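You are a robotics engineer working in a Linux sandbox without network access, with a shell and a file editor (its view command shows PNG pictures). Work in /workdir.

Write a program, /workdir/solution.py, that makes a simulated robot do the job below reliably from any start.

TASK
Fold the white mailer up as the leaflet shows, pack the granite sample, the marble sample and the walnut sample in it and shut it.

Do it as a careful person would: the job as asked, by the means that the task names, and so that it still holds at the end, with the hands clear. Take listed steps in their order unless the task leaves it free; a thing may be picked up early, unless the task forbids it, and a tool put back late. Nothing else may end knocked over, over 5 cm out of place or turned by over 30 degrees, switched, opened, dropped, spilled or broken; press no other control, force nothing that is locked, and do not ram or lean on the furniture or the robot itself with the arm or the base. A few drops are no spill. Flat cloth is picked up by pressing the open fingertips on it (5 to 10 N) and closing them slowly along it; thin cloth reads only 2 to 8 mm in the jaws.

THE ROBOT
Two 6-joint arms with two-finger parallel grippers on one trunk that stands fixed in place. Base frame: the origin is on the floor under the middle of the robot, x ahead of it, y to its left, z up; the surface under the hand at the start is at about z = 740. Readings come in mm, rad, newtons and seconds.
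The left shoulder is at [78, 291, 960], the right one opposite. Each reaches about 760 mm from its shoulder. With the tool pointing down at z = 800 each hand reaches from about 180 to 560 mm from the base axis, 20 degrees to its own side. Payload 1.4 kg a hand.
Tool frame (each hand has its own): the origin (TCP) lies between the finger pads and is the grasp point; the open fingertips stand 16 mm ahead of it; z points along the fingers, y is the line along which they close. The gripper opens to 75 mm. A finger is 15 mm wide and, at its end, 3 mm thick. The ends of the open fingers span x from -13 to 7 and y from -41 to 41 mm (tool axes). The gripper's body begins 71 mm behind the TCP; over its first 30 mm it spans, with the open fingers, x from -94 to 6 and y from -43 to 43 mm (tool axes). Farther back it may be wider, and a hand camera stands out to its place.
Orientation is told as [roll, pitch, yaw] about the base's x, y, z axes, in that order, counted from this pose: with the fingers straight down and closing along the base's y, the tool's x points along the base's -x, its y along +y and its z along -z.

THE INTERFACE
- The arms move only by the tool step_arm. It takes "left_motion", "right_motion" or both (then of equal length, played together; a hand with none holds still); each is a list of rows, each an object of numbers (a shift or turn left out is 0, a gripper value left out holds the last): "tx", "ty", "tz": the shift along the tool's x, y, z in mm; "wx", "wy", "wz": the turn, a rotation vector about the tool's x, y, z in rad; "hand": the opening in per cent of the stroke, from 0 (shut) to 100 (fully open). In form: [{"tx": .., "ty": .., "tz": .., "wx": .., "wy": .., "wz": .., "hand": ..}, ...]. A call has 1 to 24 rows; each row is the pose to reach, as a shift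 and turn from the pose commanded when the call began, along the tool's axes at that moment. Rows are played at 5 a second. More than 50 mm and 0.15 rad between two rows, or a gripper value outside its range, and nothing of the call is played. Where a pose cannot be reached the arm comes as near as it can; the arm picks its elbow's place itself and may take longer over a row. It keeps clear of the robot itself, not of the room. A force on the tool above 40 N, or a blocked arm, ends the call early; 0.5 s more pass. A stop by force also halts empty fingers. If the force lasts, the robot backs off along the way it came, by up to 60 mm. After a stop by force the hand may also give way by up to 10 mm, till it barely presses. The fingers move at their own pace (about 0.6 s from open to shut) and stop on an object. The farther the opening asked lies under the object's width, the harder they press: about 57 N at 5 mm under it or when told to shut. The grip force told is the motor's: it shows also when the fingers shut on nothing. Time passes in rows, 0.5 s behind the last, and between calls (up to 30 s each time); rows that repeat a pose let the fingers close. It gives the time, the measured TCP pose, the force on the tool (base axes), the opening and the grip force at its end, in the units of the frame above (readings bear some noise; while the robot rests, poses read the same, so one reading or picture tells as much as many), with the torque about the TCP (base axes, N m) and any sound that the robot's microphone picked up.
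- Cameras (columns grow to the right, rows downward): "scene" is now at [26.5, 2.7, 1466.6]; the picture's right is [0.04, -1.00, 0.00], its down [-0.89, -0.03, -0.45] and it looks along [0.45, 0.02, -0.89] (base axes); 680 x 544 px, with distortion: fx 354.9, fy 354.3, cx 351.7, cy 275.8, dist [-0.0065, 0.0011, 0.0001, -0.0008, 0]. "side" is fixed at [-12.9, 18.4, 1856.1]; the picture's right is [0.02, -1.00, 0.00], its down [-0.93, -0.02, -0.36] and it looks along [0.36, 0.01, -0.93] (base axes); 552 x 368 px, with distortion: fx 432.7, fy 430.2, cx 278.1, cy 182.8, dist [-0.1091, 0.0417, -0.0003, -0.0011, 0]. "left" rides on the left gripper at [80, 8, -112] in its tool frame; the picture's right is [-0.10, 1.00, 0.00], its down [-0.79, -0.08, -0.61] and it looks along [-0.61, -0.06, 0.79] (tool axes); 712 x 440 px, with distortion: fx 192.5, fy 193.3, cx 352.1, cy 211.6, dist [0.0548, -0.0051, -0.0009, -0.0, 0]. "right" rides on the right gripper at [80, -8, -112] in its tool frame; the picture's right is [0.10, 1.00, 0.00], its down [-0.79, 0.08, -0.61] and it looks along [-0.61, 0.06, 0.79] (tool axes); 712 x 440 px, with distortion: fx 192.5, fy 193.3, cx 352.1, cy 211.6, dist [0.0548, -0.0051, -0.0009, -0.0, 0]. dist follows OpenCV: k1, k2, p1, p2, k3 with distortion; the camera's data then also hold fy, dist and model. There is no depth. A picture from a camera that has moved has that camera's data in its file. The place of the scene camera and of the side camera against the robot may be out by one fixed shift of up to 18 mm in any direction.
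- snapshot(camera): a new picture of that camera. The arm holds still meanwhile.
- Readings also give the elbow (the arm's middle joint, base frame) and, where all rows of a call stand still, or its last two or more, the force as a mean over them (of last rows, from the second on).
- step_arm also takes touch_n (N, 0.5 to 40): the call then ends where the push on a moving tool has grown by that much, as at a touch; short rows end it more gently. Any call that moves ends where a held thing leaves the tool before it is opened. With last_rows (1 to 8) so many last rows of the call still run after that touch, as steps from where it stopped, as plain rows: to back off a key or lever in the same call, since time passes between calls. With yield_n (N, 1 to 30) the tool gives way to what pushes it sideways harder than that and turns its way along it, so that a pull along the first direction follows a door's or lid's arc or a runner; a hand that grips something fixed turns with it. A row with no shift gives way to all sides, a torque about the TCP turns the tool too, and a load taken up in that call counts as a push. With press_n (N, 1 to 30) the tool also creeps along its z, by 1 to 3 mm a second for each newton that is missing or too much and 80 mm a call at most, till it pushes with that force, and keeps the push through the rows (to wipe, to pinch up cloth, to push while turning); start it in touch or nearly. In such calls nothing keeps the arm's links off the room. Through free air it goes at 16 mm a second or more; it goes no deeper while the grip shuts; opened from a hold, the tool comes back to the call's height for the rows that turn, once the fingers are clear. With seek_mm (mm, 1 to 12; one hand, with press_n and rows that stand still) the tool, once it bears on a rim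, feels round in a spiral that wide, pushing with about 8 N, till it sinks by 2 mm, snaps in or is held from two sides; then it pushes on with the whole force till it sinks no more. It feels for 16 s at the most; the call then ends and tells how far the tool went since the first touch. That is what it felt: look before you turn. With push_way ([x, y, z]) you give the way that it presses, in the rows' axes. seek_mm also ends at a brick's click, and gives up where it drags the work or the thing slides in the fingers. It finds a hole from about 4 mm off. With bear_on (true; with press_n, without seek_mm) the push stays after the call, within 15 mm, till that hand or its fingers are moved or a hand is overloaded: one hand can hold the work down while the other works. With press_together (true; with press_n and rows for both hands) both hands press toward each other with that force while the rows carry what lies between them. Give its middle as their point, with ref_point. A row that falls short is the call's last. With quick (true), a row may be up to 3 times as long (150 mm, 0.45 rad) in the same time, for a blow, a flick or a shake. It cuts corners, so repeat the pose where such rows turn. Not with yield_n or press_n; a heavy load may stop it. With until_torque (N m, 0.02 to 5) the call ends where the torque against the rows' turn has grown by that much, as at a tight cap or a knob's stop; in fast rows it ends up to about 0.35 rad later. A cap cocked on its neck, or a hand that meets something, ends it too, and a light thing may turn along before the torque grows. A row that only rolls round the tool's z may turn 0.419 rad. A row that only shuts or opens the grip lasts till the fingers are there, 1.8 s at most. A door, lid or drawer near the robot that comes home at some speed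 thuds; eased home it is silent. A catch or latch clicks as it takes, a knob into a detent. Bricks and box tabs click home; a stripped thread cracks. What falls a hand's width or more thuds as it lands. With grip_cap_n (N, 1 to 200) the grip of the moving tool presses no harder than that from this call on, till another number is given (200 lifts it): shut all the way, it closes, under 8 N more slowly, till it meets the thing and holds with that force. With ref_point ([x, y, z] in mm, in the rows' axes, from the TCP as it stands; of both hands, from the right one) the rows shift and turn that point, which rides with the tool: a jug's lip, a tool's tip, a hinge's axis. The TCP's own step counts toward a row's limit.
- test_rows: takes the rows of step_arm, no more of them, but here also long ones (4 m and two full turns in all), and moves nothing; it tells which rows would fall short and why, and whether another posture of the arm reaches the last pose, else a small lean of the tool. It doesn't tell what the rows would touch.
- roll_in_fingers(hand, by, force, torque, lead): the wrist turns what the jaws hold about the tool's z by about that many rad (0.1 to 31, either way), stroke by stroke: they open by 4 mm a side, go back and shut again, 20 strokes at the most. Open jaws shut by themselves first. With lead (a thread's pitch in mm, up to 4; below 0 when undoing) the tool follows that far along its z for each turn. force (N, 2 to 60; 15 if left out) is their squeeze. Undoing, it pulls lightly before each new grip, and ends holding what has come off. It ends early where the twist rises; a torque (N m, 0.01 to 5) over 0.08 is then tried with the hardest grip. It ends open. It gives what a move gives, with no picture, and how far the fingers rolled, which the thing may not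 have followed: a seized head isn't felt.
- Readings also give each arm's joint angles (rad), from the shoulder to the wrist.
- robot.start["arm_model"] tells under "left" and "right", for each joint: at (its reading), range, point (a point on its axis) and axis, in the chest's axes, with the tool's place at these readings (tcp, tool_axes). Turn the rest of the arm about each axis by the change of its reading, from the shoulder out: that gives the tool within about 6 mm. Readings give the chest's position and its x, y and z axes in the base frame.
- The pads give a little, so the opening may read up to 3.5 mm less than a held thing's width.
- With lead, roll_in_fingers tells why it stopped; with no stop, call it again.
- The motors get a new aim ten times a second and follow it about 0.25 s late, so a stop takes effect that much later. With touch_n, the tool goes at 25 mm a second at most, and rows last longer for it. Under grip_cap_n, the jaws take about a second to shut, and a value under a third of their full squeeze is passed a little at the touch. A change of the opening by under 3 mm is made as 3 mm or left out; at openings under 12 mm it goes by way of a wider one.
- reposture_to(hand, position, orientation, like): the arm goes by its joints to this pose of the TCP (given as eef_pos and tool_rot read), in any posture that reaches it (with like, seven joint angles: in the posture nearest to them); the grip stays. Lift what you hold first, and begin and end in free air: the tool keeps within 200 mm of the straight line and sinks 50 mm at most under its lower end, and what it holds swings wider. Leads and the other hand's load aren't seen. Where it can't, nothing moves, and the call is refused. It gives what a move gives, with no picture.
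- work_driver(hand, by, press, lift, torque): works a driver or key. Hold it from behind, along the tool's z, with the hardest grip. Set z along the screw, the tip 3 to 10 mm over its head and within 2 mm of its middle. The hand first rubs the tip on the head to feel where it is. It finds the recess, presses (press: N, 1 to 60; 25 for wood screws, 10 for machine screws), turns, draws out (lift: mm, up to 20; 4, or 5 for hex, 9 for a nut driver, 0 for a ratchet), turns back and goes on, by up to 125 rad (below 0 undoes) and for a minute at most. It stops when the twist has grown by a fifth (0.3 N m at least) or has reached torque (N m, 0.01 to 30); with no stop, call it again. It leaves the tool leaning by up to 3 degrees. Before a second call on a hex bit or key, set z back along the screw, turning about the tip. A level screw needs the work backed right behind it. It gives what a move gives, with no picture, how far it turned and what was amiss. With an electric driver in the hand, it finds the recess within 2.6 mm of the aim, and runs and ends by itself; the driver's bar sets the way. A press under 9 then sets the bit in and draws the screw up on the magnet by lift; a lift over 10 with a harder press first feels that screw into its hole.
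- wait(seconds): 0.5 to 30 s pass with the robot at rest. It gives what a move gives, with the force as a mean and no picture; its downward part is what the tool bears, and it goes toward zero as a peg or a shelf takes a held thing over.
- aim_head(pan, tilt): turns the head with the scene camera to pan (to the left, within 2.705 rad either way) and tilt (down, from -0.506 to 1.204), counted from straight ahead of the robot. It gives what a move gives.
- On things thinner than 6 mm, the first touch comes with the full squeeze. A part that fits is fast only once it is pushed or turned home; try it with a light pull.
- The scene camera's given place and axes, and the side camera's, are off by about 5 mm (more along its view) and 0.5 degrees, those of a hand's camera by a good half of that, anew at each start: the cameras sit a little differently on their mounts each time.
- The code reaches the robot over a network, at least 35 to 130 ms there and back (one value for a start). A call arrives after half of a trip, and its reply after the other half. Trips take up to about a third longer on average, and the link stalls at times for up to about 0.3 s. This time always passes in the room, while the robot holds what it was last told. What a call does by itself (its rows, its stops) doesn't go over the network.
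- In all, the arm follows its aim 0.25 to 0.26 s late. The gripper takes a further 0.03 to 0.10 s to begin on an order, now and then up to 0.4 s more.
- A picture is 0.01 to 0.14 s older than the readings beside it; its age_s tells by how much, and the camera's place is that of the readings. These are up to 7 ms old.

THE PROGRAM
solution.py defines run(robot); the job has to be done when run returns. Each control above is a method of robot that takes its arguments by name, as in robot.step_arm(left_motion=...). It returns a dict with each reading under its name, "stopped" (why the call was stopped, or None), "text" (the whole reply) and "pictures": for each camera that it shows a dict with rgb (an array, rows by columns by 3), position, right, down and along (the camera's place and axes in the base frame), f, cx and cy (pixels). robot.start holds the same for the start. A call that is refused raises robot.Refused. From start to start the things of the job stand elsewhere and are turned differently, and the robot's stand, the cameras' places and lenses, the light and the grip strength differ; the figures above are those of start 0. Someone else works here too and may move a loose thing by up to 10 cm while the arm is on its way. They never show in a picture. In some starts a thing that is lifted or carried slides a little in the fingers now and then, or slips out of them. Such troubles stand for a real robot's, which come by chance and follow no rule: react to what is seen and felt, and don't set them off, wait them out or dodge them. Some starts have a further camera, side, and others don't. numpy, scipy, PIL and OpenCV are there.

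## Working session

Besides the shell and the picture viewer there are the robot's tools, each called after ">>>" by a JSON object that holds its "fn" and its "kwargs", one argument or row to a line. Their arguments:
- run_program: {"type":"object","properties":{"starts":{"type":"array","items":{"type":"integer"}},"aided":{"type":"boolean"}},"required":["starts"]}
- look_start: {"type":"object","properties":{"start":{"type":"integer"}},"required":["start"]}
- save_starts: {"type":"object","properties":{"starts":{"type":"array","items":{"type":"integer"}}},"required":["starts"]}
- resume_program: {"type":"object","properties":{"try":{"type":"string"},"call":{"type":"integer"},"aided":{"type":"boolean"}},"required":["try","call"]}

Start 0 reads:
clock: 0.0
left_eef_pos: [292.1, 163.2, 1017.1]
left_tool_rot: [0.002, -0.002, -0.004]
left_contact_force: [0.0, -0.8, -1.4]
left_ft_torque: [0.0, 0.04, 0.04]
left_finger_gap: 75.0
left_finger_force: 0.1
left_joint angles: [0.463, 0.147, 0.0, 1.518, 1.475, 1.574, 0.461]
left_elbow: [111.9, 274.1, 1221.0]
right_eef_pos: [303.4, -138.4, 987.8]
right_tool_rot: [0.002, 0.002, 0.004]
right_contact_force: [-0.2, 0.7, 0.2]
right_ft_torque: [0.02, 0.0, 0.02]
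right_finger_gap: 75.0
right_finger_force: 0.2
right_joint angles: [0.511, 0.222, 0.0, 1.548, 1.374, 1.567, 0.508]
right_elbow: [128.0, -261.9, 1217.9]
chest position: [0.2, -0.0, 959.9]
chest axes: [[1.0, 0.0, 0.0], [0.0, 1.0, 0.0], [0.0, 0.0, 1.0]]
head pan, tilt: [0.038, 1.103]
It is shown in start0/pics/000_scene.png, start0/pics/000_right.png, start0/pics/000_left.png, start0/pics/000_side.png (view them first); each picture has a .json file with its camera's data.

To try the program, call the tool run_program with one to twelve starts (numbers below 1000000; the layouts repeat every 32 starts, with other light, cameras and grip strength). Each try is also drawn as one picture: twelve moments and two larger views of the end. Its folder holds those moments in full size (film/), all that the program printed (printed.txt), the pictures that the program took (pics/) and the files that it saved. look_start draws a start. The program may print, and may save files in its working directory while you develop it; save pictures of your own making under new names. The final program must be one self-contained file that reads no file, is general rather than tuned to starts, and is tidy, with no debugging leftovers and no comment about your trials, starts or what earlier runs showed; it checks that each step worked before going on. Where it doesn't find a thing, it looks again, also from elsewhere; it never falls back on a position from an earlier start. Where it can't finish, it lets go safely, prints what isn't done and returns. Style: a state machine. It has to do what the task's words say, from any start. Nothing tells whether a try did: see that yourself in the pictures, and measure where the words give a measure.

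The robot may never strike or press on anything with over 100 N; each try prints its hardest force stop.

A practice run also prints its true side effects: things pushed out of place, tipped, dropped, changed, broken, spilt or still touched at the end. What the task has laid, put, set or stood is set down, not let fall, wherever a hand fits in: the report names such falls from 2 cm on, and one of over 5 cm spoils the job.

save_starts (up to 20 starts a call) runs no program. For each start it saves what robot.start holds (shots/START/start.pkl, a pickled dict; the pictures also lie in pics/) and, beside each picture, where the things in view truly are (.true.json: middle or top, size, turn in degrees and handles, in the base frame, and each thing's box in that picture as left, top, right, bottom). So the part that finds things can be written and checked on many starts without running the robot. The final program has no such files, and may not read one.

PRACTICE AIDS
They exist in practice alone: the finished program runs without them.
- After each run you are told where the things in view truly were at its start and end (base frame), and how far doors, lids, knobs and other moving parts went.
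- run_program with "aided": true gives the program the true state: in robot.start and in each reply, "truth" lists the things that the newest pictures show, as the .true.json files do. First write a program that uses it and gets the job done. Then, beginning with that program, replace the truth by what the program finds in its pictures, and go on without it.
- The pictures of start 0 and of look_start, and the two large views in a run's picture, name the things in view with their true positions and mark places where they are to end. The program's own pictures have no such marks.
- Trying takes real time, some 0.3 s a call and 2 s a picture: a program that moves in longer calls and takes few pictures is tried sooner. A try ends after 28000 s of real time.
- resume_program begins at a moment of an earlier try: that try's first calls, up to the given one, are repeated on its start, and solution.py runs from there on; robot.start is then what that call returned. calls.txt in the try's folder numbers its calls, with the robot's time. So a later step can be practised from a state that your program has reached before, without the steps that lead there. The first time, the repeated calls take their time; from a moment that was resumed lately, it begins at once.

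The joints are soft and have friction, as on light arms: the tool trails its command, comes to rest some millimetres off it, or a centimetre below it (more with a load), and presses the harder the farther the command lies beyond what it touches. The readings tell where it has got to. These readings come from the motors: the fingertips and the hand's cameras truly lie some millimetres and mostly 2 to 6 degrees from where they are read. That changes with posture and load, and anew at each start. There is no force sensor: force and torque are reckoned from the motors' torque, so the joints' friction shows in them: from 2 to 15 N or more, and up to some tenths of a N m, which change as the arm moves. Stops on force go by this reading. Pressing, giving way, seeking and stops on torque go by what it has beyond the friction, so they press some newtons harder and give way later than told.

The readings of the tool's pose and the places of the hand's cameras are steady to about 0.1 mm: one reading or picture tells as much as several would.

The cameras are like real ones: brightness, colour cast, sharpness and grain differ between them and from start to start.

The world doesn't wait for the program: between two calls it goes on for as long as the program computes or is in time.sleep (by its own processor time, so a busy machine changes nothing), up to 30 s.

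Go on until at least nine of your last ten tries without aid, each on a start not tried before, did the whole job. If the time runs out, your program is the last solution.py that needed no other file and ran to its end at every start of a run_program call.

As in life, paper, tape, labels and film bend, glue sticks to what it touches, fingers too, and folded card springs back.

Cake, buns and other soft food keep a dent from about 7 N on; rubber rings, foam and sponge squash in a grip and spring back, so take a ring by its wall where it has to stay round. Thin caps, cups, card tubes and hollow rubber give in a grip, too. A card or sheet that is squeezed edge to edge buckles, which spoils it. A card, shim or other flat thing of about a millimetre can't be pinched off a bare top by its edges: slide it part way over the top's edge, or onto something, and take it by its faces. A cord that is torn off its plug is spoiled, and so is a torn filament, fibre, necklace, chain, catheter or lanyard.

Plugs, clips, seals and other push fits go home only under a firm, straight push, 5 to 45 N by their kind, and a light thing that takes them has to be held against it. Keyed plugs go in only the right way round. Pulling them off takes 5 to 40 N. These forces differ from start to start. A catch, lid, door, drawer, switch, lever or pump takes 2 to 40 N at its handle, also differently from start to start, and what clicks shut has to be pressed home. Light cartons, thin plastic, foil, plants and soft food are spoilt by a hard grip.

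```bash
cd /workdir; ls -laR . | head -50; nproc; free -g; python3 --version
```

```text
.:
total 16
drwxr-xr-x  4 agent agent 4096 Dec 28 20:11 .
drwxr-xr-x 22 root  root  4096 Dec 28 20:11 ..
drwxr-xr-x  2 agent agent 4096 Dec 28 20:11 pics
drwxr-xr-x  3 agent agent 4096 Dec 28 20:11 start0

./pics:
total 8
drwxr-xr-x 2 agent agent 4096 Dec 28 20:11 .
drwxr-xr-x 4 agent agent 4096 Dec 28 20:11 ..

./start0:
total 12
drwxr-xr-x 3 agent agent 4096 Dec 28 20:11 .
drwxr-xr-x 4 agent agent 4096 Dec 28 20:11 ..
drwxr-xr-x 2 agent agent 4096 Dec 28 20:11 pics

./start0/pics:
total 1736
drwxr-xr-x 2 agent agent   4096 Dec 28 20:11 .
drwxr-xr-x 3 agent agent   4096 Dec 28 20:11 ..
-rw-r--r-- 1 agent agent    274 Jan  1  1970 000_left.json
-rw-r--r-- 1 agent agent 407855 Jan  1  1970 000_left.png
-rw-r--r-- 1 agent agent    272 Jan  1  1970 000_right.json
-rw-r--r-- 1 agent agent 423038 Jan  1  1970 000_right.png
-rw-r--r-- 1 agent agent    272 Jan  1  1970 000_scene.json
-rw-r--r-- 1 agent agent 600683 Jan  1  1970 000_scene.png
-rw-r--r-- 1 agent agent    275 Jan  1  1970 000_side.json
-rw-r--r-- 1 agent agent 314098 Jan  1  1970 000_side.png
2
               total        used        free      shared  buff/cache   available
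Mem:               3           0           3           0           0           3
Swap:              0           0           0
Python 3.13.15
```

View /workdir/start0/pics/000_scene.png

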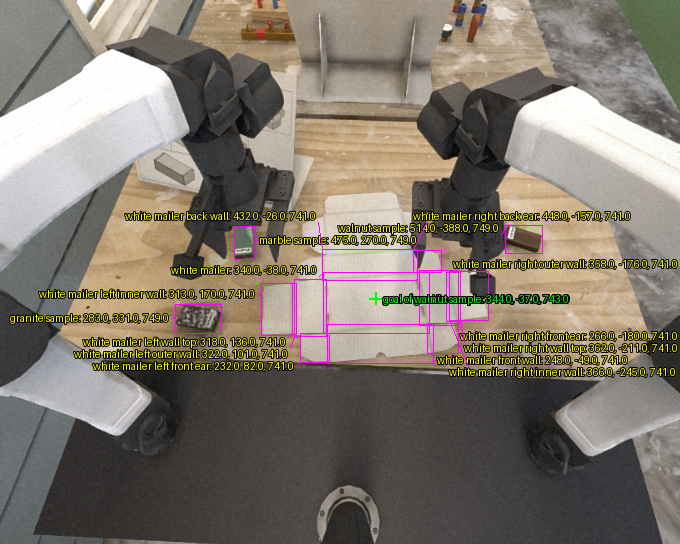

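View /workdir/start0/pics/000_right.png

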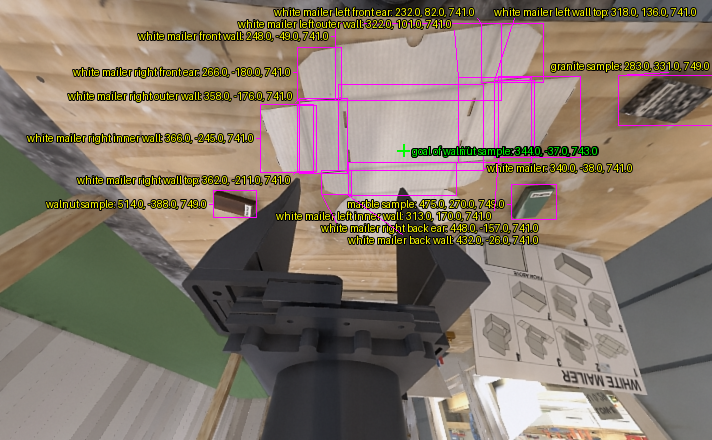

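View /workdir/start0/pics/000_left.png

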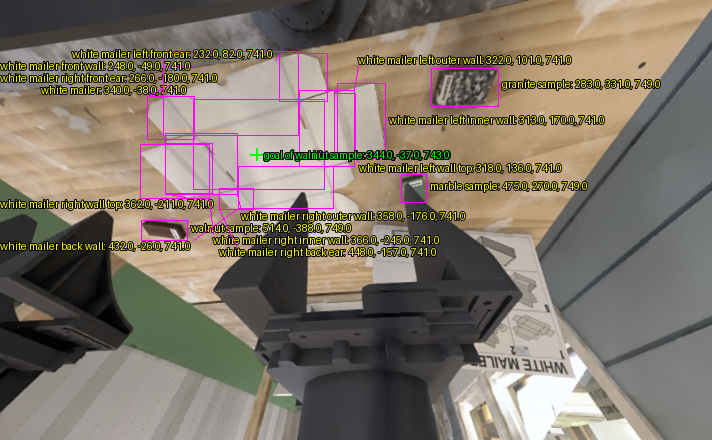

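View /workdir/start0/pics/000_side.png

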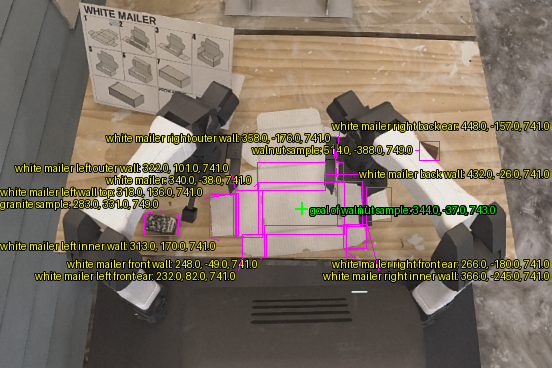

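>>> {"fn": "save_starts", "kwargs": {
  "starts": [0,1,2,3,4,5,6,7,8,9,10,11,12,13,14,15]
}}

```text
shots/0: start.pkl, pics/000_scene.true.json, pics/000_right.true.json, pics/000_left.true.json, pics/000_side.true.json
shots/1: start.pkl, pics/000_scene.true.json, pics/000_right.true.json, pics/000_left.true.json, pics/000_side.true.json
shots/2: start.pkl, pics/000_scene.true.json, pics/000_right.true.json, pics/000_left.true.json, pics/000_side.true.json
shots/3: start.pkl, pics/000_scene.true.json, pics/000_right.true.json, pics/000_left.true.json, pics/000_side.true.json
shots/4: start.pkl, pics/000_scene.true.json, pics/000_right.true.json, pics/000_left.true.json, pics/000_side.true.json
shots/5: start.pkl, pics/000_scene.true.json, pics/000_right.true.json, pics/000_left.true.json, pics/000_side.true.json
shots/6: start.pkl, pics/000_scene.true.json, pics/000_right.true.json, pics/000_left.true.json, pics/000_side.true.json
shots/7: start.pkl, pics/000_scene.true.json, pics/000_right.true.json, pics/000_left.true.json, pics/000_side.true.json
shots/8: start.pkl, pics/000_scene.true.json, pics/000_right.true.json, pics/000_left.true.json, pics/000_side.true.json
shots/9: start.pkl, pics/000_scene.true.json, pics/000_right.true.json, pics/000_left.true.json, pics/000_side.true.json
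shots/10: start.pkl, pics/000_scene.true.json, pics/000_right.true.json, pics/000_left.true.json, pics/000_side.true.json
shots/11: start.pkl, pics/000_scene.true.json, pics/000_right.true.json, pics/000_left.true.json, pics/000_side.true.json
shots/12: start.pkl, pics/000_scene.true.json, pics/000_right.true.json, pics/000_left.true.json, pics/000_side.true.json
shots/13: start.pkl, pics/000_scene.true.json, pics/000_right.true.json, pics/000_left.true.json, pics/000_side.true.json
shots/14: start.pkl, pics/000_scene.true.json, pics/000_right.true.json, pics/000_left.true.json, pics/000_side.true.json
shots/15: start.pkl, pics/000_scene.true.json, pics/000_right.true.json, pics/000_left.true.json, pics/000_side.true.json
```

```bash
cd /workdir; cat start0/pics/*.json; pip list 2>/dev/null
```

```text
{"position": [211.4, 170.3, 1128.6], "right": [0.0997, 0.9951, 0.0022], "down": [0.7855, -0.0801, 0.6137], "along": [0.6108, -0.0595, -0.7895], "f": 192.5, "cx": 352.1, "cy": 211.6, "fy": 193.3, "dist": [0.0548, -0.0051, -0.0009, -0.0, 0], "model": "radial", "age_s": 0.018}{"position": [222.9, -146.8, 1100.0], "right": [-0.1006, 0.995, 0.0018], "down": [0.7875, 0.0785, 0.6112], "along": [0.6081, 0.063, -0.7915], "f": 192.5, "cx": 352.1, "cy": 211.6, "fy": 193.3, "dist": [0.0548, -0.0051, -0.0009, -0.0, 0], "model": "radial", "age_s": 0.038}{"position": [26.5, 2.7, 1466.6], "right": [0.0383, -0.9993, 0.0], "down": [-0.8923, -0.0342, -0.4502], "along": [0.4499, 0.0173, -0.8929], "f": 354.9, "cx": 351.7, "cy": 275.8, "fy": 354.3, "dist": [-0.0065, 0.0011, 0.0001, -0.0008, 0], "model": "radial", "age_s": 0.031}{"position": [-12.9, 18.4, 1856.1], "right": [0.0191, -0.9998, 0.0], "down": [-0.9342, -0.0179, -0.3563], "along": [0.3562, 0.0068, -0.9344], "f": 432.7, "cx": 278.1,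 "cy": 182.8, "fy": 430.2, "dist": [-0.1091, 0.0417, -0.0003, -0.0011, 0], "model": "radial", "age_s": 0.017}
```

>>> {"fn": "save_starts", "kwargs": {
  "starts": [16,17,18,19,20,21]
}}

```text
shots/16: start.pkl, pics/000_scene.true.json, pics/000_right.true.json, pics/000_left.true.json, pics/000_side.true.json
shots/17: start.pkl, pics/000_scene.true.json, pics/000_right.true.json, pics/000_left.true.json, pics/000_side.true.json
shots/18: start.pkl, pics/000_scene.true.json, pics/000_right.true.json, pics/000_left.true.json, pics/000_side.true.json
shots/19: start.pkl, pics/000_scene.true.json, pics/000_right.true.json, pics/000_left.true.json, pics/000_side.true.json
shots/20: start.pkl, pics/000_scene.true.json, pics/000_right.true.json, pics/000_left.true.json, pics/000_side.true.json
shots/21: start.pkl, pics/000_scene.true.json, pics/000_right.true.json, pics/000_left.true.json, pics/000_side.true.json
```

```bash
cd /workdir; ls shots/0 shots/0/pics; cat shots/0/pics/000_scene.true.json; echo; python3 -c "
import pickle
d=pickle.load(open('shots/0/start.pkl','rb'))
for k,v in d.items():
    if k!='pictures': print(k,':',v)
    else:
        for c,p in v.items(): print(c,{a:(b if a!='rgb' else b.shape) for a,b in p.items()})
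"; python3 -c "import cv2,scipy,numpy,PIL;print(cv2.__version__,scipy.__version__,numpy.__version__)"; python3 -c "import mujoco"; python3 -c "import matplotlib"
```

```text
shots/0:
pics
start.pkl

shots/0/pics:
000_left.json
000_left.png
000_left.true.json
000_right.json
000_right.png
000_right.true.json
000_scene.json
000_scene.png
000_scene.true.json
000_side.json
000_side.png
000_side.true.json
{"time_s": 0.0, "things": [{"name": "white mailer", "centre": [340.0, -38.0, 741.0], "size": [216.0, 123.0, 3.0], "yaw": -83.0, "tilt": 0, "foot_top_z": [740.0, 743.0], "box": [323, 272, 429, 333]}, {"name": "granite sample", "centre": [283.0, 331.0, 749.0], "size": [44.0, 80.0, 18.0], "yaw": -8.0, "tilt": 0, "foot_top_z": [740.0, 758.0], "box": [175, 304, 221, 333]}, {"name": "white mailer inside", "top": [344.0, -37.0, 743.0], "size": [172.0, 96.0], "yaw": -83.0}, {"name": "marble sample", "centre": [475.0, 270.0, 749.0], "size": [44.0, 80.0, 18.0], "yaw": -80.0, "tilt": 0, "foot_top_z": [740.0, 758.0], "box": [234, 226, 255, 259]}, {"name": "walnut sample", "centre": [514.0, -388.0, 749.0], "size": [44.0, 80.0, 18.0], "yaw": 160.0, "tilt": 0, "foot_top_z": [740.0, 758.0], "box": [505, 225, 542, 253]}, {"name": "white mailer right front ear", "centre": [266.0, -180.0, 741.0], "handles": [[272.0, -202.0, 741.0]], "moves": "turns", "axis": [-0.99, -0.13, 0.0], "pivot": [260.0, -153.0, 741.0], "now": -0.0, "shut_open": [90.0, 0.0], "box": [427, 323, 458, 353]}, {"name": "white mailer right outer wall", "centre": [358.0, -176.0, 741.0], "moves": "turns", "axis": [-0.99, -0.13, 0.0], "pivot": [354.0, -145.0, 741.0], "now": 0.0, "shut_open": [90.0, 0.0], "box": [419, 270, 458, 325]}, {"name": "white mailer right wall top", "centre": [362.0, -211.0, 741.0], "moves": "turns", "axis":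 [-0.99, -0.13, 0.0], "pivot": [362.0, -207.0, 741.0], "now": 0.0, "shut_open": [90.0, 0.0], "box": [446, 272, 460, 321]}, {"name": "white mailer front wall", "centre": [248.0, -49.0, 741.0], "moves": "turns", "axis": [-0.13, 0.99, 0.0], "pivot": [279.0, -45.0, 741.0], "now": 0.0, "shut_open": [90.0, 0.0], "box": [327, 324, 433, 363]}, {"name": "white mailer left inner wall", "centre": [313.0, 170.0, 741.0], "handles": [[311.0, 193.0, 741.0]], "moves": "turns", "axis": [0.99, 0.13, 0.0], "pivot": [317.0, 139.0, 741.0], "now": 0.0, "shut_open": [90.0, 0.0], "box": [261, 283, 292, 335]}, {"name": "white mailer right inner wall", "centre": [366.0, -245.0, 741.0], "handles": [[369.0, -268.0, 741.0]], "moves": "turns", "axis": [-0.99, -0.13, 0.0], "pivot": [362.0, -214.0, 741.0], "now": 0.0, "shut_open": [90.0, 0.0], "box": [449, 271, 488, 320]}, {"name": "white mailer left wall top", "centre": [318.0, 136.0, 741.0], "moves": "turns", "axis": [0.99, 0.13, 0.0], "pivot": [318.0, 132.0, 741.0], "now": 0.0, "shut_open": [90.0, 0.0], "box": [292, 283, 296, 334]}, {"name": "white mailer left outer wall", "centre": [322.0, 101.0, 741.0], "moves": "turns", "axis": [0.99, 0.13, 0.0], "pivot": [326.0, 70.0, 741.0], "now": 0.0, "shut_open": [90.0, 0.0], "box": [294, 279, 326, 336]}, {"name": "white mailer right back ear", "centre": [448.0, -157.0, 741.0], "handles": [[446.0, -180.0, 741.0]], "moves": "turns", "axis": [-0.99, -0.13, 0.0], "pivot": [446.0, -130.0, 741.0], "now": 0.0, "shut_open": [90.0, 0.0], "box": [413, 250, 441, 272]}, {"name": "white mailer left front ear", "centre": [232.0, 82.0, 741.0], "handles": [[233.0, 105.0, 741.0]], "moves": "turns", "axis": [0.99, 0.13, 0.0], "pivot": [234.0, 55.0, 741.0], "now": -0.0, "shut_open": [90.0, 0.0], "box": [300, 333, 329, 362]},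 {"name": "white mailer back wall", "centre": [432.0, -26.0, 741.0], "moves": "turns", "axis": [0.13, -0.99, 0.0], "pivot": [401.0, -30.0, 741.0], "now": -0.0, "shut_open": [90.0, 0.0], "box": [322, 249, 417, 280]}]}
stopped : None
text : clock: 0.0
left_eef_pos: [292.1, 163.2, 1017.1]
left_tool_rot: [0.002, -0.002, -0.004]
left_contact_force: [0.0, -0.8, -1.4]
left_ft_torque: [0.0, 0.04, 0.04]
left_finger_gap: 75.0
left_finger_force: 0.1
left_joint angles: [0.463, 0.147, 0.0, 1.518, 1.475, 1.574, 0.461]
left_elbow: [111.9, 274.1, 1221.0]
right_eef_pos: [303.4, -138.4, 987.8]
right_tool_rot: [0.002, 0.002, 0.004]
right_contact_force: [-0.2, 0.7, 0.2]
right_ft_torque: [0.02, 0.0, 0.02]
right_finger_gap: 75.0
right_finger_force: 0.2
right_joint angles: [0.511, 0.222, 0.0, 1.548, 1.374, 1.567, 0.508]
right_elbow: [128.0, -261.9, 1217.9]
chest position: [0.2, -0.0, 959.9]
chest axes: [[1.0, 0.0, 0.0], [0.0, 1.0, 0.0], [0.0, 0.0, 1.0]]
head pan, tilt: [0.038, 1.103]
clock : 0.0
left_eef_pos : [292.1, 163.2, 1017.1]
left_tool_rot : [0.002, -0.002, -0.004]
left_contact_force : [0.0, -0.8, -1.4]
left_ft_torque : [0.0, 0.04, 0.04]
left_finger_gap : 75.0
left_finger_force : 0.1
left_joint angles : [0.463, 0.147, 0.0, 1.518, 1.475, 1.574, 0.461]
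left_elbow : [111.9, 274.1, 1221.0]
right_eef_pos : [303.4, -138.4, 987.8]
right_tool_rot : [0.002, 0.002, 0.004]
right_contact_force : [-0.2, 0.7, 0.2]
right_ft_torque : [0.02, 0.0, 0.02]
right_finger_gap : 75.0
right_finger_force : 0.2
right_joint angles : [0.511, 0.222, 0.0, 1.548, 1.374, 1.567, 0.508]
right_elbow : [128.0, -261.9, 1217.9]
chest position : [0.2, -0.0, 959.9]
chest axes : [[1.0, 0.0, 0.0], [0.0, 1.0, 0.0], [0.0, 0.0, 1.0]]
head pan, tilt : [0.038, 1.103]
scene {'position': array([  26.5,    2.7, 1466.6]), 'right': array([ 0.0383, -0.9993,  0.    ]), 'down': array([-0.8923, -0.0342, -0.4502]), 'along': array([ 0.4499,  0.0173, -0.8929]), 'f': 354.9, 'cx': 351.7, 'cy': 275.8, 'fy': 354.3, 'dist': array([-0.0065,  0.0011,  0.0001, -0.0008,  0.    ]), 'model': 'radial', 'age_s': 0.031, 'rgb': (544, 680, 3)}
right {'position': array([ 222.9, -146.8, 1100. ]), 'right': array([-0.1006,  0.995 ,  0.0018]), 'down': array([0.7875, 0.0785, 0.6112]), 'along': array([ 0.6081,  0.063 , -0.7915]), 'f': 192.5, 'cx': 352.1, 'cy': 211.6, 'fy': 193.3, 'dist': array([ 0.0548, -0.0051, -0.0009, -0.    ,  0.    ]), 'model': 'radial', 'age_s': 0.038, 'rgb': (440, 712, 3)}
left {'position': array([ 211.4,  170.3, 1128.6]), 'right': array([0.0997, 0.9951, 0.0022]), 'down': array([ 0.7855, -0.0801,  0.6137]), 'along': array([ 0.6108, -0.0595, -0.7895]), 'f': 192.5, 'cx': 352.1, 'cy': 211.6, 'fy': 193.3, 'dist': array([ 0.0548, -0.0051, -0.0009, -0.    ,  0.    ]), 'model': 'radial', 'age_s': 0.018, 'rgb': (440, 712, 3)}
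side {'position': array([ -12.9,   18.4, 1856.1]), 'right': array([ 0.0191, -0.9998,  0.    ]), 'down': array([-0.9342, -0.0179, -0.3563]), 'along': array([ 0.3562,  0.0068, -0.9344]), 'f': 432.7, 'cx': 278.1, 'cy': 182.8, 'fy': 430.2, 'dist': array([-0.1091,  0.0417, -0.0003, -0.0011,  0.    ]), 'model': 'radial', 'age_s': 0.017, 'rgb': (368, 552, 3)}
arm_model : {'left': {'at': [0.46286, 0.14696, 0.0, 1.51931, 1.47498, 1.57376, 0.46007], 'range': [[-2.58309, 3.01942], [-1.53589, 2.05949], [0.0, 0.0], [0.03491, 3.05433], [-1.53589, 1.53589], [0.03491, 3.10669], [-2.05949, 2.05949]], 'point': [[60.0, 300.0, -40.9], [77.9, 291.0, 0.0], [77.9, 291.0, 0.0], [112.5, 273.8, 261.2], [335.8, 162.3, 297.5], [371.2, 144.7, 223.6], [335.9, 162.4, 188.2]], 'axis': [[0.0, 0.0, -1.0], [0.4466, 0.8947, 0.0], [0.0, 0.0, 0.0], [0.4466, 0.8947, 0.0], [0.4466, 0.8947, 0.0], [0.8947, -0.4466, 0.0004], [-0.0016, -0.0025, 1.0]], 'slides': [False, False, False, False, False, False, False], 'tcp': [292.1, 162.9, 57.2], 'tool_axes': [[-1.0, 0.0029, -0.0016], [0.0029, 1.0, 0.0025], [0.0016, 0.0025, -1.0]]}, 'right': {'at': [0.51103, 0.22078, 0.0, 1.54846, 1.37288, 1.568, 0.50841], 'range': [[-2.58309, 3.01942], [-1.53589, 2.05949], [0.0, 0.0], [0.03491, 3.05433], [-1.53589, 1.53589], [0.03491, 3.10669], [-2.05949, 2.05949]], 'point': [[60.0, -300.0, -40.9], [77.4, -290.2, 0.0], [77.4, -290.2, 0.0], [127.9, -261.9, 257.6], [347.7, -138.6, 268.1], [382.1, -119.4, 194.1], [347.6, -138.6, 158.8]], 'axis': [[0.0, 0.0, 1.0], [-0.4891, 0.8722, 0.0], [0.0, 0.0, 0.0], [-0.4891, 0.8722, 0.0], [-0.4891, 0.8722, 0.0], [-0.8722, -0.4891, 0.0006], [-0.0018, 0.0021, -1.0]], 'slides': [False, False, False, False, False, False, False], 'tcp': [303.4, -138.5, 27.9], 'tool_axes': [[-1.0, -0.0027, 0.0018], [-0.0027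, 1.0, 0.0021], [-0.0018, 0.0021, -1.0]]}}
4.12.0 1.16.1 2.3.5Traceback (most recent call last):
  File "<string>", line 1, in <module>
    import matplotlib
ModuleNotFoundError: No module named 'matplotlib'
```

```bash
cd /workdir; python3 -c "import mujoco; print(mujoco.__version__)"; python3 -c "
import json,glob
for s in range(22):
    T={}
    for f in glob.glob(f'shots/{s}/pics/*.true.json'):
        for t in json.load(open(f))['things']: T[t['name']]=t
    print('==',s, len(glob.glob(f'shots/{s}/pics/*.true.json')))
    for n,t in T.items():
        if 'size' in t: print('   ',n,t.get('centre',t.get('top')),t['size'],t['yaw'])
    if s<2:
        for n,t in T.items():
            if 'size' not in t: print('   ',{k:v for k,v in t.items() if k!='box'})
"
```

```text
3.10.0
== 0 4
    white mailer [340.0, -38.0, 741.0] [216.0, 123.0, 3.0] -83.0
    granite sample [283.0, 331.0, 749.0] [44.0, 80.0, 18.0] -8.0
    white mailer inside [344.0, -37.0, 743.0] [172.0, 96.0] -83.0
    marble sample [475.0, 270.0, 749.0] [44.0, 80.0, 18.0] -80.0
    walnut sample [514.0, -388.0, 749.0] [44.0, 80.0, 18.0] 160.0
    {'name': 'white mailer right front ear', 'centre': [266.0, -180.0, 741.0], 'handles': [[272.0, -202.0, 741.0]], 'moves': 'turns', 'axis': [-0.99, -0.13, 0.0], 'pivot': [260.0, -153.0, 741.0], 'now': -0.0, 'shut_open': [90.0, 0.0]}
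    {'name': 'white mailer right outer wall', 'centre': [358.0, -176.0, 741.0], 'moves': 'turns', 'axis': [-0.99, -0.13, 0.0], 'pivot': [354.0, -145.0, 741.0], 'now': 0.0, 'shut_open': [90.0, 0.0]}
    {'name': 'white mailer right wall top', 'centre': [362.0, -211.0, 741.0], 'moves': 'turns', 'axis': [-0.99, -0.13, 0.0], 'pivot': [362.0, -207.0, 741.0], 'now': 0.0, 'shut_open': [90.0, 0.0]}
    {'name': 'white mailer front wall', 'centre': [248.0, -49.0, 741.0], 'moves': 'turns', 'axis': [-0.13, 0.99, 0.0], 'pivot': [279.0, -45.0, 741.0], 'now': 0.0, 'shut_open': [90.0, 0.0]}
    {'name': 'white mailer left inner wall', 'centre': [313.0, 170.0, 741.0], 'handles': [[311.0, 193.0, 741.0]], 'moves': 'turns', 'axis': [0.99, 0.13, 0.0], 'pivot': [317.0, 139.0, 741.0], 'now': 0.0, 'shut_open': [90.0, 0.0]}
    {'name': 'white mailer right inner wall', 'centre': [366.0, -245.0, 741.0], 'handles': [[369.0, -268.0, 741.0]], 'moves': 'turns', 'axis': [-0.99, -0.13, 0.0], 'pivot': [362.0, -214.0, 741.0], 'now': 0.0, 'shut_open': [90.0, 0.0]}
    {'name': 'white mailer left wall top', 'centre': [318.0, 136.0, 741.0], 'moves': 'turns', 'axis': [0.99, 0.13, 0.0], 'pivot': [318.0, 132.0, 741.0], 'now': 0.0, 'shut_open': [90.0, 0.0]}
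    {'name': 'white mailer left outer wall', 'centre': [322.0, 101.0, 741.0], 'moves': 'turns', 'axis': [0.99, 0.13, 0.0], 'pivot': [326.0, 70.0, 741.0], 'now': 0.0, 'shut_open': [90.0, 0.0]}
    {'name': 'white mailer right back ear', 'centre': [448.0, -157.0, 741.0], 'handles': [[446.0, -180.0, 741.0]], 'moves': 'turns', 'axis': [-0.99, -0.13, 0.0], 'pivot': [446.0, -130.0, 741.0], 'now': 0.0, 'shut_open': [90.0, 0.0]}
    {'name': 'white mailer left front ear', 'centre': [232.0, 82.0, 741.0], 'handles': [[233.0, 105.0, 741.0]], 'moves': 'turns', 'axis': [0.99, 0.13, 0.0], 'pivot': [234.0, 55.0, 741.0], 'now': -0.0, 'shut_open': [90.0, 0.0]}
    {'name': 'white mailer back wall', 'centre': [432.0, -26.0, 741.0], 'moves': 'turns', 'axis': [0.13, -0.99, 0.0], 'pivot': [401.0, -30.0, 741.0], 'now': -0.0, 'shut_open': [90.0, 0.0]}
== 1 4
    white mailer [558.0, -57.0, 741.0] [216.0, 123.0, 3.0] 111.0
    granite sample [399.0, 372.0, 749.0] [44.0, 80.0, 18.0] -17.0
    white mailer inside [554.0, -58.0, 743.0] [172.0, 96.0] 111.0
    marble sample [542.0, 326.0, 749.0] [44.0, 80.0, 18.0] 64.0
    walnut sample [539.0, -361.0, 749.0] [44.0, 80.0, 18.0] -106.0
    {'name': 'white mailer right inner wall', 'centre': [484.0, 139.0, 741.0], 'handles': [[476.0, 160.0, 741.0]], 'moves': 'turns', 'axis': [0.94, 0.35, 0.0], 'pivot': [495.0, 110.0, 741.0], 'now': 0.0, 'shut_open': [90.0, 0.0]}
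    {'name': 'white mailer right back ear', 'centre': [425.0, 34.0, 741.0], 'handles': [[421.0, 56.0, 741.0]], 'moves': 'turns', 'axis': [0.94, 0.35, 0.0], 'pivot': [433.0, 8.0, 741.0], 'now': 0.0, 'shut_open': [90.0, 0.0]}
    {'name': 'white mailer right wall top', 'centre': [496.0, 107.0, 741.0], 'moves': 'turns', 'axis': [0.94, 0.35, 0.0], 'pivot': [497.0, 103.0, 741.0], 'now': 0.0, 'shut_open': [90.0, 0.0]}
    {'name': 'white mailer right lid wing', 'centre': [342.0, -10.0, 741.0], 'handles': [[322.0, 7.0, 741.0]], 'moves': 'turns', 'axis': [0.94, 0.35, 0.0], 'pivot': [352.0, -31.0, 741.0], 'now': 0.0, 'shut_open': [90.0, 0.0]}
    {'name': 'white mailer right outer wall', 'centre': [508.0, 74.0, 741.0], 'moves': 'turns', 'axis': [0.94, 0.35, 0.0], 'pivot': [519.0, 44.0, 741.0], 'now': 0.0, 'shut_open': [90.0, 0.0]}
    {'name': 'white mailer right front ear', 'centre': [597.0, 99.0, 741.0], 'handles': [[585.0, 118.0, 741.0]], 'moves': 'turns', 'axis': [0.94, 0.35, 0.0], 'pivot': [608.0, 74.0, 741.0], 'now': -0.0, 'shut_open': [90.0, 0.0]}
    {'name': 'white mailer back wall', 'centre': [470.0, -90.0, 741.0], 'moves': 'turns', 'axis': [-0.35, 0.94, 0.0], 'pivot': [500.0, -79.0, 741.0], 'now': -0.0, 'shut_open': [90.0, 0.0]}
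    {'name': 'white mailer left lid wing', 'centre': [427.0, -235.0, 741.0], 'handles': [[423.0, -261.0, 741.0]], 'moves': 'turns', 'axis': [-0.94, -0.35, 0.0], 'pivot': [421.0, -212.0, 741.0], 'now': 0.0, 'shut_open': [90.0, 0.0]}
    {'name': 'white mailer lid', 'centre': [385.0, -122.0, 741.0], 'moves': 'turns', 'axis': [-0.35, 0.94, 0.0], 'pivot': [441.0, -101.0, 741.0], 'now': 0.0, 'shut_open': [90.0, 0.0]}
    {'name': 'white mailer tuck flap', 'centre': [303.0, -153.0, 741.0], 'handles': [[284.0, -160.0, 741.0]], 'moves': 'turns', 'axis': [-0.35, 0.94, 0.0], 'pivot': [329.0, -143.0, 741.0], 'now': -0.0, 'shut_open': [90.0, 0.0]}
    {'name': 'white mailer left back ear', 'centre': [519.0, -213.0, 741.0], 'handles': [[530.0, -232.0, 741.0]], 'moves': 'turns', 'axis': [-0.94, -0.35, 0.0], 'pivot': [507.0, -188.0, 741.0], 'now': 0.0, 'shut_open': [90.0, 0.0]}
== 2 4
    white mailer [405.0, 173.0, 741.0] [216.0, 123.0, 3.0] -116.0
    granite sample [275.0, 417.0, 749.0] [44.0, 80.0, 18.0] -57.0
    white mailer inside [409.0, 171.0, 743.0] [172.0, 96.0] -116.0
    marble sample [572.0, 421.0, 749.0] [44.0, 80.0, 18.0] -2.0
    walnut sample [374.0, -319.0, 749.0] [44.0, 80.0, 18.0] -135.0
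== 3 4
    white mailer [355.0, -81.0, 741.0] [216.0, 123.0, 3.0] -143.0
    granite sample [499.0, 224.0, 749.0] [44.0, 80.0, 18.0] -163.0
    white mailer inside [357.0, -84.0, 743.0] [172.0, 96.0] -143.0
    marble sample [360.0, 250.0, 749.0] [44.0, 80.0, 18.0] -23.0
    walnut sample [249.0, -346.0, 749.0] [44.0, 80.0, 18.0] -53.0
== 4 4
    white mailer [405.0, -99.0, 741.0] [216.0, 123.0, 3.0] -75.0
    granite sample [289.0, 268.0, 749.0] [44.0, 80.0, 18.0] 132.0
    white mailer inside [409.0, -98.0, 743.0] [172.0, 96.0] -75.0
    marble sample [259.0, 404.0, 749.0] [44.0, 80.0, 18.0] -34.0
    walnut sample [197.0, -192.0, 749.0] [44.0, 80.0, 18.0] 3.0
== 5 4
    white mailer [419.0, -163.0, 741.0] [216.0, 123.0, 3.0] -22.0
    granite sample [514.0, 308.0, 749.0] [44.0, 80.0, 18.0] -160.0
    white mailer inside [420.0, -160.0, 743.0] [172.0, 96.0] -22.0
    marble sample [412.0, 296.0, 749.0] [44.0, 80.0, 18.0] 75.0
    walnut sample [399.0, -427.0, 749.0] [44.0, 80.0, 18.0] -93.0
== 6 4
    white mailer [453.0, -138.0, 741.0] [216.0, 123.0, 3.0] 2.0
    granite sample [389.0, 235.0, 749.0] [44.0, 80.0, 18.0] -35.0
    white mailer inside [452.0, -134.0, 743.0] [172.0, 96.0] 2.0
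    marble sample [637.0, 264.0, 749.0] [44.0, 80.0, 18.0] 43.0
    walnut sample [572.0, -373.0, 749.0] [44.0, 80.0, 18.0] -27.0
== 7 4
    white mailer [419.0, -106.0, 741.0] [216.0, 123.0, 3.0] -94.0
    granite sample [469.0, 372.0, 749.0] [44.0, 80.0, 18.0] 48.0
    white mailer inside [423.0, -106.0, 743.0] [172.0, 96.0] -94.0
    marble sample [417.0, 262.0, 749.0] [44.0, 80.0, 18.0] -72.0
    walnut sample [344.0, -436.0, 749.0] [44.0, 80.0, 18.0] 119.0
== 8 4
    white mailer [452.0, -105.0, 741.0] [216.0, 123.0, 3.0] -110.0
    granite sample [453.0, 349.0, 749.0] [44.0, 80.0, 18.0] -163.0
    white mailer inside [456.0, -106.0, 743.0] [172.0, 96.0] -110.0
    marble sample [572.0, 286.0, 749.0] [44.0, 80.0, 18.0] -86.0
    walnut sample [573.0, -395.0, 749.0] [44.0, 80.0, 18.0] -64.0
== 9 4
    white mailer [471.0, -16.0, 741.0] [216.0, 123.0, 3.0] -133.0
    granite sample [417.0, 221.0, 749.0] [44.0, 80.0, 18.0] 30.0
    white mailer inside [474.0, -19.0, 743.0] [172.0, 96.0] -133.0
    marble sample [554.0, 263.0, 749.0] [44.0, 80.0, 18.0] -104.0
    walnut sample [708.0, -349.0, 749.0] [44.0, 80.0, 18.0] 85.0
== 10 4
    white mailer [283.0, 25.0, 741.0] [216.0, 123.0, 3.0] -80.0
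    granite sample [222.0, 404.0, 749.0] [44.0, 80.0, 18.0] -110.0
    white mailer inside [287.0, 26.0, 743.0] [172.0, 96.0] -80.0
    marble sample [409.0, 321.0, 749.0] [44.0, 80.0, 18.0] -87.0
    walnut sample [479.0, -182.0, 749.0] [44.0, 80.0, 18.0] -68.0
== 11 4
    white mailer [365.0, -86.0, 741.0] [216.0, 123.0, 3.0] -127.0
    granite sample [447.0, 230.0, 749.0] [44.0, 80.0, 18.0] 75.0
    white mailer inside [368.0, -88.0, 743.0] [172.0, 96.0] -127.0
    marble sample [284.0, 285.0, 749.0] [44.0, 80.0, 18.0] 163.0
    walnut sample [288.0, -410.0, 749.0] [44.0, 80.0, 18.0] -149.0
== 12 4
    white mailer [454.0, -12.0, 741.0] [216.0, 123.0, 3.0] -95.0
    granite sample [627.0, 202.0, 749.0] [44.0, 80.0, 18.0] -111.0
    white mailer inside [458.0, -13.0, 743.0] [172.0, 96.0] -95.0
    marble sample [441.0, 350.0, 749.0] [44.0, 80.0, 18.0] 145.0
    walnut sample [326.0, -268.0, 749.0] [44.0, 80.0, 18.0] -146.0
== 13 4
    white mailer [489.0, -65.0, 741.0] [216.0, 123.0, 3.0] 21.0
    granite sample [431.0, 466.0, 749.0] [44.0, 80.0, 18.0] -141.0
    white mailer inside [487.0, -62.0, 743.0] [172.0, 96.0] 21.0
    marble sample [555.0, 349.0, 749.0] [44.0, 80.0, 18.0] -99.0
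    walnut sample [565.0, -255.0, 749.0] [44.0, 80.0, 18.0] -162.0
== 14 4
    white mailer [310.0, 20.0, 741.0] [216.0, 123.0, 3.0] -64.0
    granite sample [275.0, 342.0, 749.0] [44.0, 80.0, 18.0] 120.0
    white mailer inside [314.0, 21.0, 743.0] [172.0, 96.0] -64.0
    marble sample [466.0, 320.0, 749.0] [44.0, 80.0, 18.0] -130.0
    walnut sample [314.0, -365.0, 749.0] [44.0, 80.0, 18.0] 142.0
== 15 4
    white mailer [492.0, -156.0, 741.0] [216.0, 123.0, 3.0] 136.0
    granite sample [399.0, 293.0, 749.0] [44.0, 80.0, 18.0] 178.0
    white mailer inside [489.0, -159.0, 743.0] [172.0, 96.0] 136.0
    marble sample [516.0, 413.0, 749.0] [44.0, 80.0, 18.0] -39.0
    walnut sample [624.0, -472.0, 749.0] [44.0, 80.0, 18.0] -161.0
== 16 4
    white mailer [426.0, -60.0, 741.0] [216.0, 123.0, 3.0] -108.0
    granite sample [290.0, 143.0, 749.0] [44.0, 80.0, 18.0] 13.0
    white mailer inside [429.0, -62.0, 743.0] [172.0, 96.0] -108.0
    marble sample [380.0, 266.0, 749.0] [44.0, 80.0, 18.0] 170.0
    walnut sample [384.0, -410.0, 749.0] [44.0, 80.0, 18.0] 93.0
== 17 4
    white mailer [480.0, -118.0, 741.0] [216.0, 123.0, 3.0] -108.0
    granite sample [357.0, 155.0, 749.0] [44.0, 80.0, 18.0] 115.0
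    white mailer inside [483.0, -119.0, 743.0] [172.0, 96.0] -108.0
    marble sample [491.0, 263.0, 749.0] [44.0, 80.0, 18.0] -4.0
    walnut sample [480.0, -427.0, 749.0] [44.0, 80.0, 18.0] -82.0
== 18 4
    white mailer [439.0, -138.0, 741.0] [216.0, 123.0, 3.0] -33.0
    granite sample [467.0, 395.0, 749.0] [44.0, 80.0, 18.0] 167.0
    white mailer inside [442.0, -135.0, 743.0] [172.0, 96.0] -33.0
    marble sample [477.0, 232.0, 749.0] [44.0, 80.0, 18.0] -103.0
    walnut sample [437.0, -363.0, 749.0] [44.0, 80.0, 18.0] 76.0
== 19 4
    white mailer [343.0, 57.0, 741.0] [216.0, 123.0, 3.0] -143.0
    granite sample [216.0, 379.0, 749.0] [44.0, 80.0, 18.0] -100.0
    white mailer inside [346.0, 54.0, 743.0] [172.0, 96.0] -143.0
    marble sample [444.0, 483.0, 749.0] [44.0, 80.0, 18.0] 45.0
    walnut sample [451.0, -370.0, 749.0] [44.0, 80.0, 18.0] 14.0
== 20 4
    white mailer [479.0, -165.0, 741.0] [216.0, 123.0, 3.0] -27.0
    granite sample [508.0, 355.0, 749.0] [44.0, 80.0, 18.0] -171.0
    white mailer inside [481.0, -162.0, 743.0] [172.0, 96.0] -27.0
    marble sample [606.0, 285.0, 749.0] [44.0, 80.0, 18.0] -74.0
    walnut sample [677.0, -450.0, 749.0] [44.0, 80.0, 18.0] -110.0
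== 21 4
    white mailer [416.0, 111.0, 741.0] [216.0, 123.0, 3.0] -116.0
    granite sample [249.0, 383.0, 749.0] [44.0, 80.0, 18.0] 102.0
    white mailer inside [419.0, 109.0, 743.0] [172.0, 96.0] -116.0
    marble sample [438.0, 405.0, 749.0] [44.0, 80.0, 18.0] 177.0
    walnut sample [349.0, -390.0, 749.0] [44.0, 80.0, 18.0] 83.0
```

```bash
cd /workdir; mkdir -p view; python3 -c "
import cv2,numpy as np
ims=[cv2.imread(f'shots/{s}/pics/000_scene.png') for s in range(12)]
print([i.shape for i in ims])
ims=[cv2.resize(i,(510,408)) for i in ims]
cv2.imwrite('view/m.png',np.vstack([np.hstack(ims[i*4:i*4+4]) for i in range(3)]))
"
```

```text
[(544, 680, 3), (544, 680, 3), (544, 680, 3), (544, 680, 3), (544, 680, 3), (544, 680, 3), (544, 680, 3), (544, 680, 3), (544, 680, 3), (544, 680, 3), (544, 680, 3), (544, 680, 3)]
```

View /workdir/view/m.png

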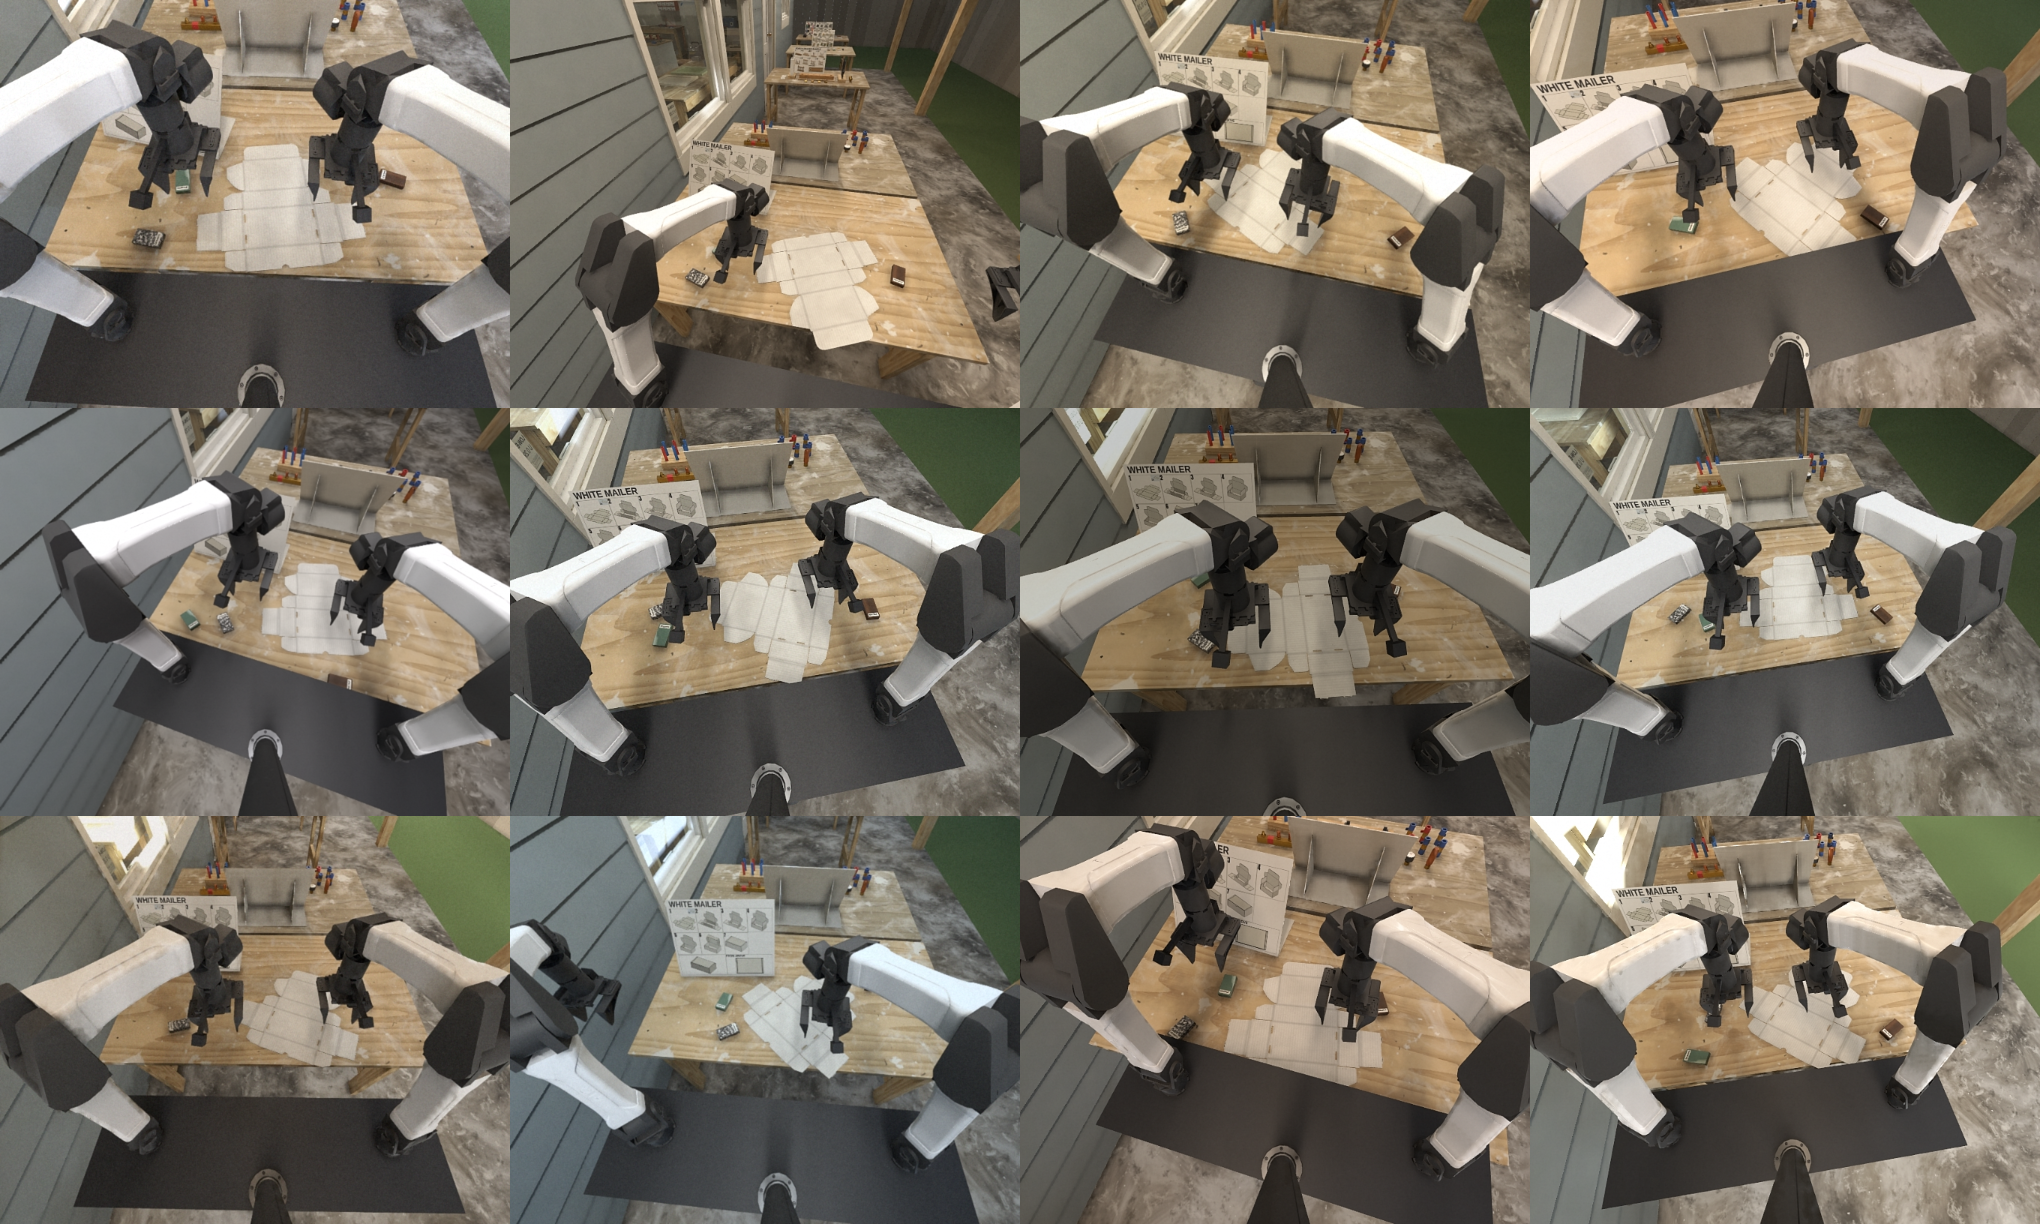

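```bash
cd /workdir; python3 -c "
import cv2,numpy as np
ims=[cv2.imread(f'shots/{s}/pics/000_scene.png') for s in range(12,22)]
ims+= [ims[0]*0]*2
ims=[cv2.resize(i,(510,408)) for i in ims]
cv2.imwrite('view/m2.png',np.vstack([np.hstack(ims[i*4:i*4+4]) for i in range(3)]))
"
```

```text
(no output)
```

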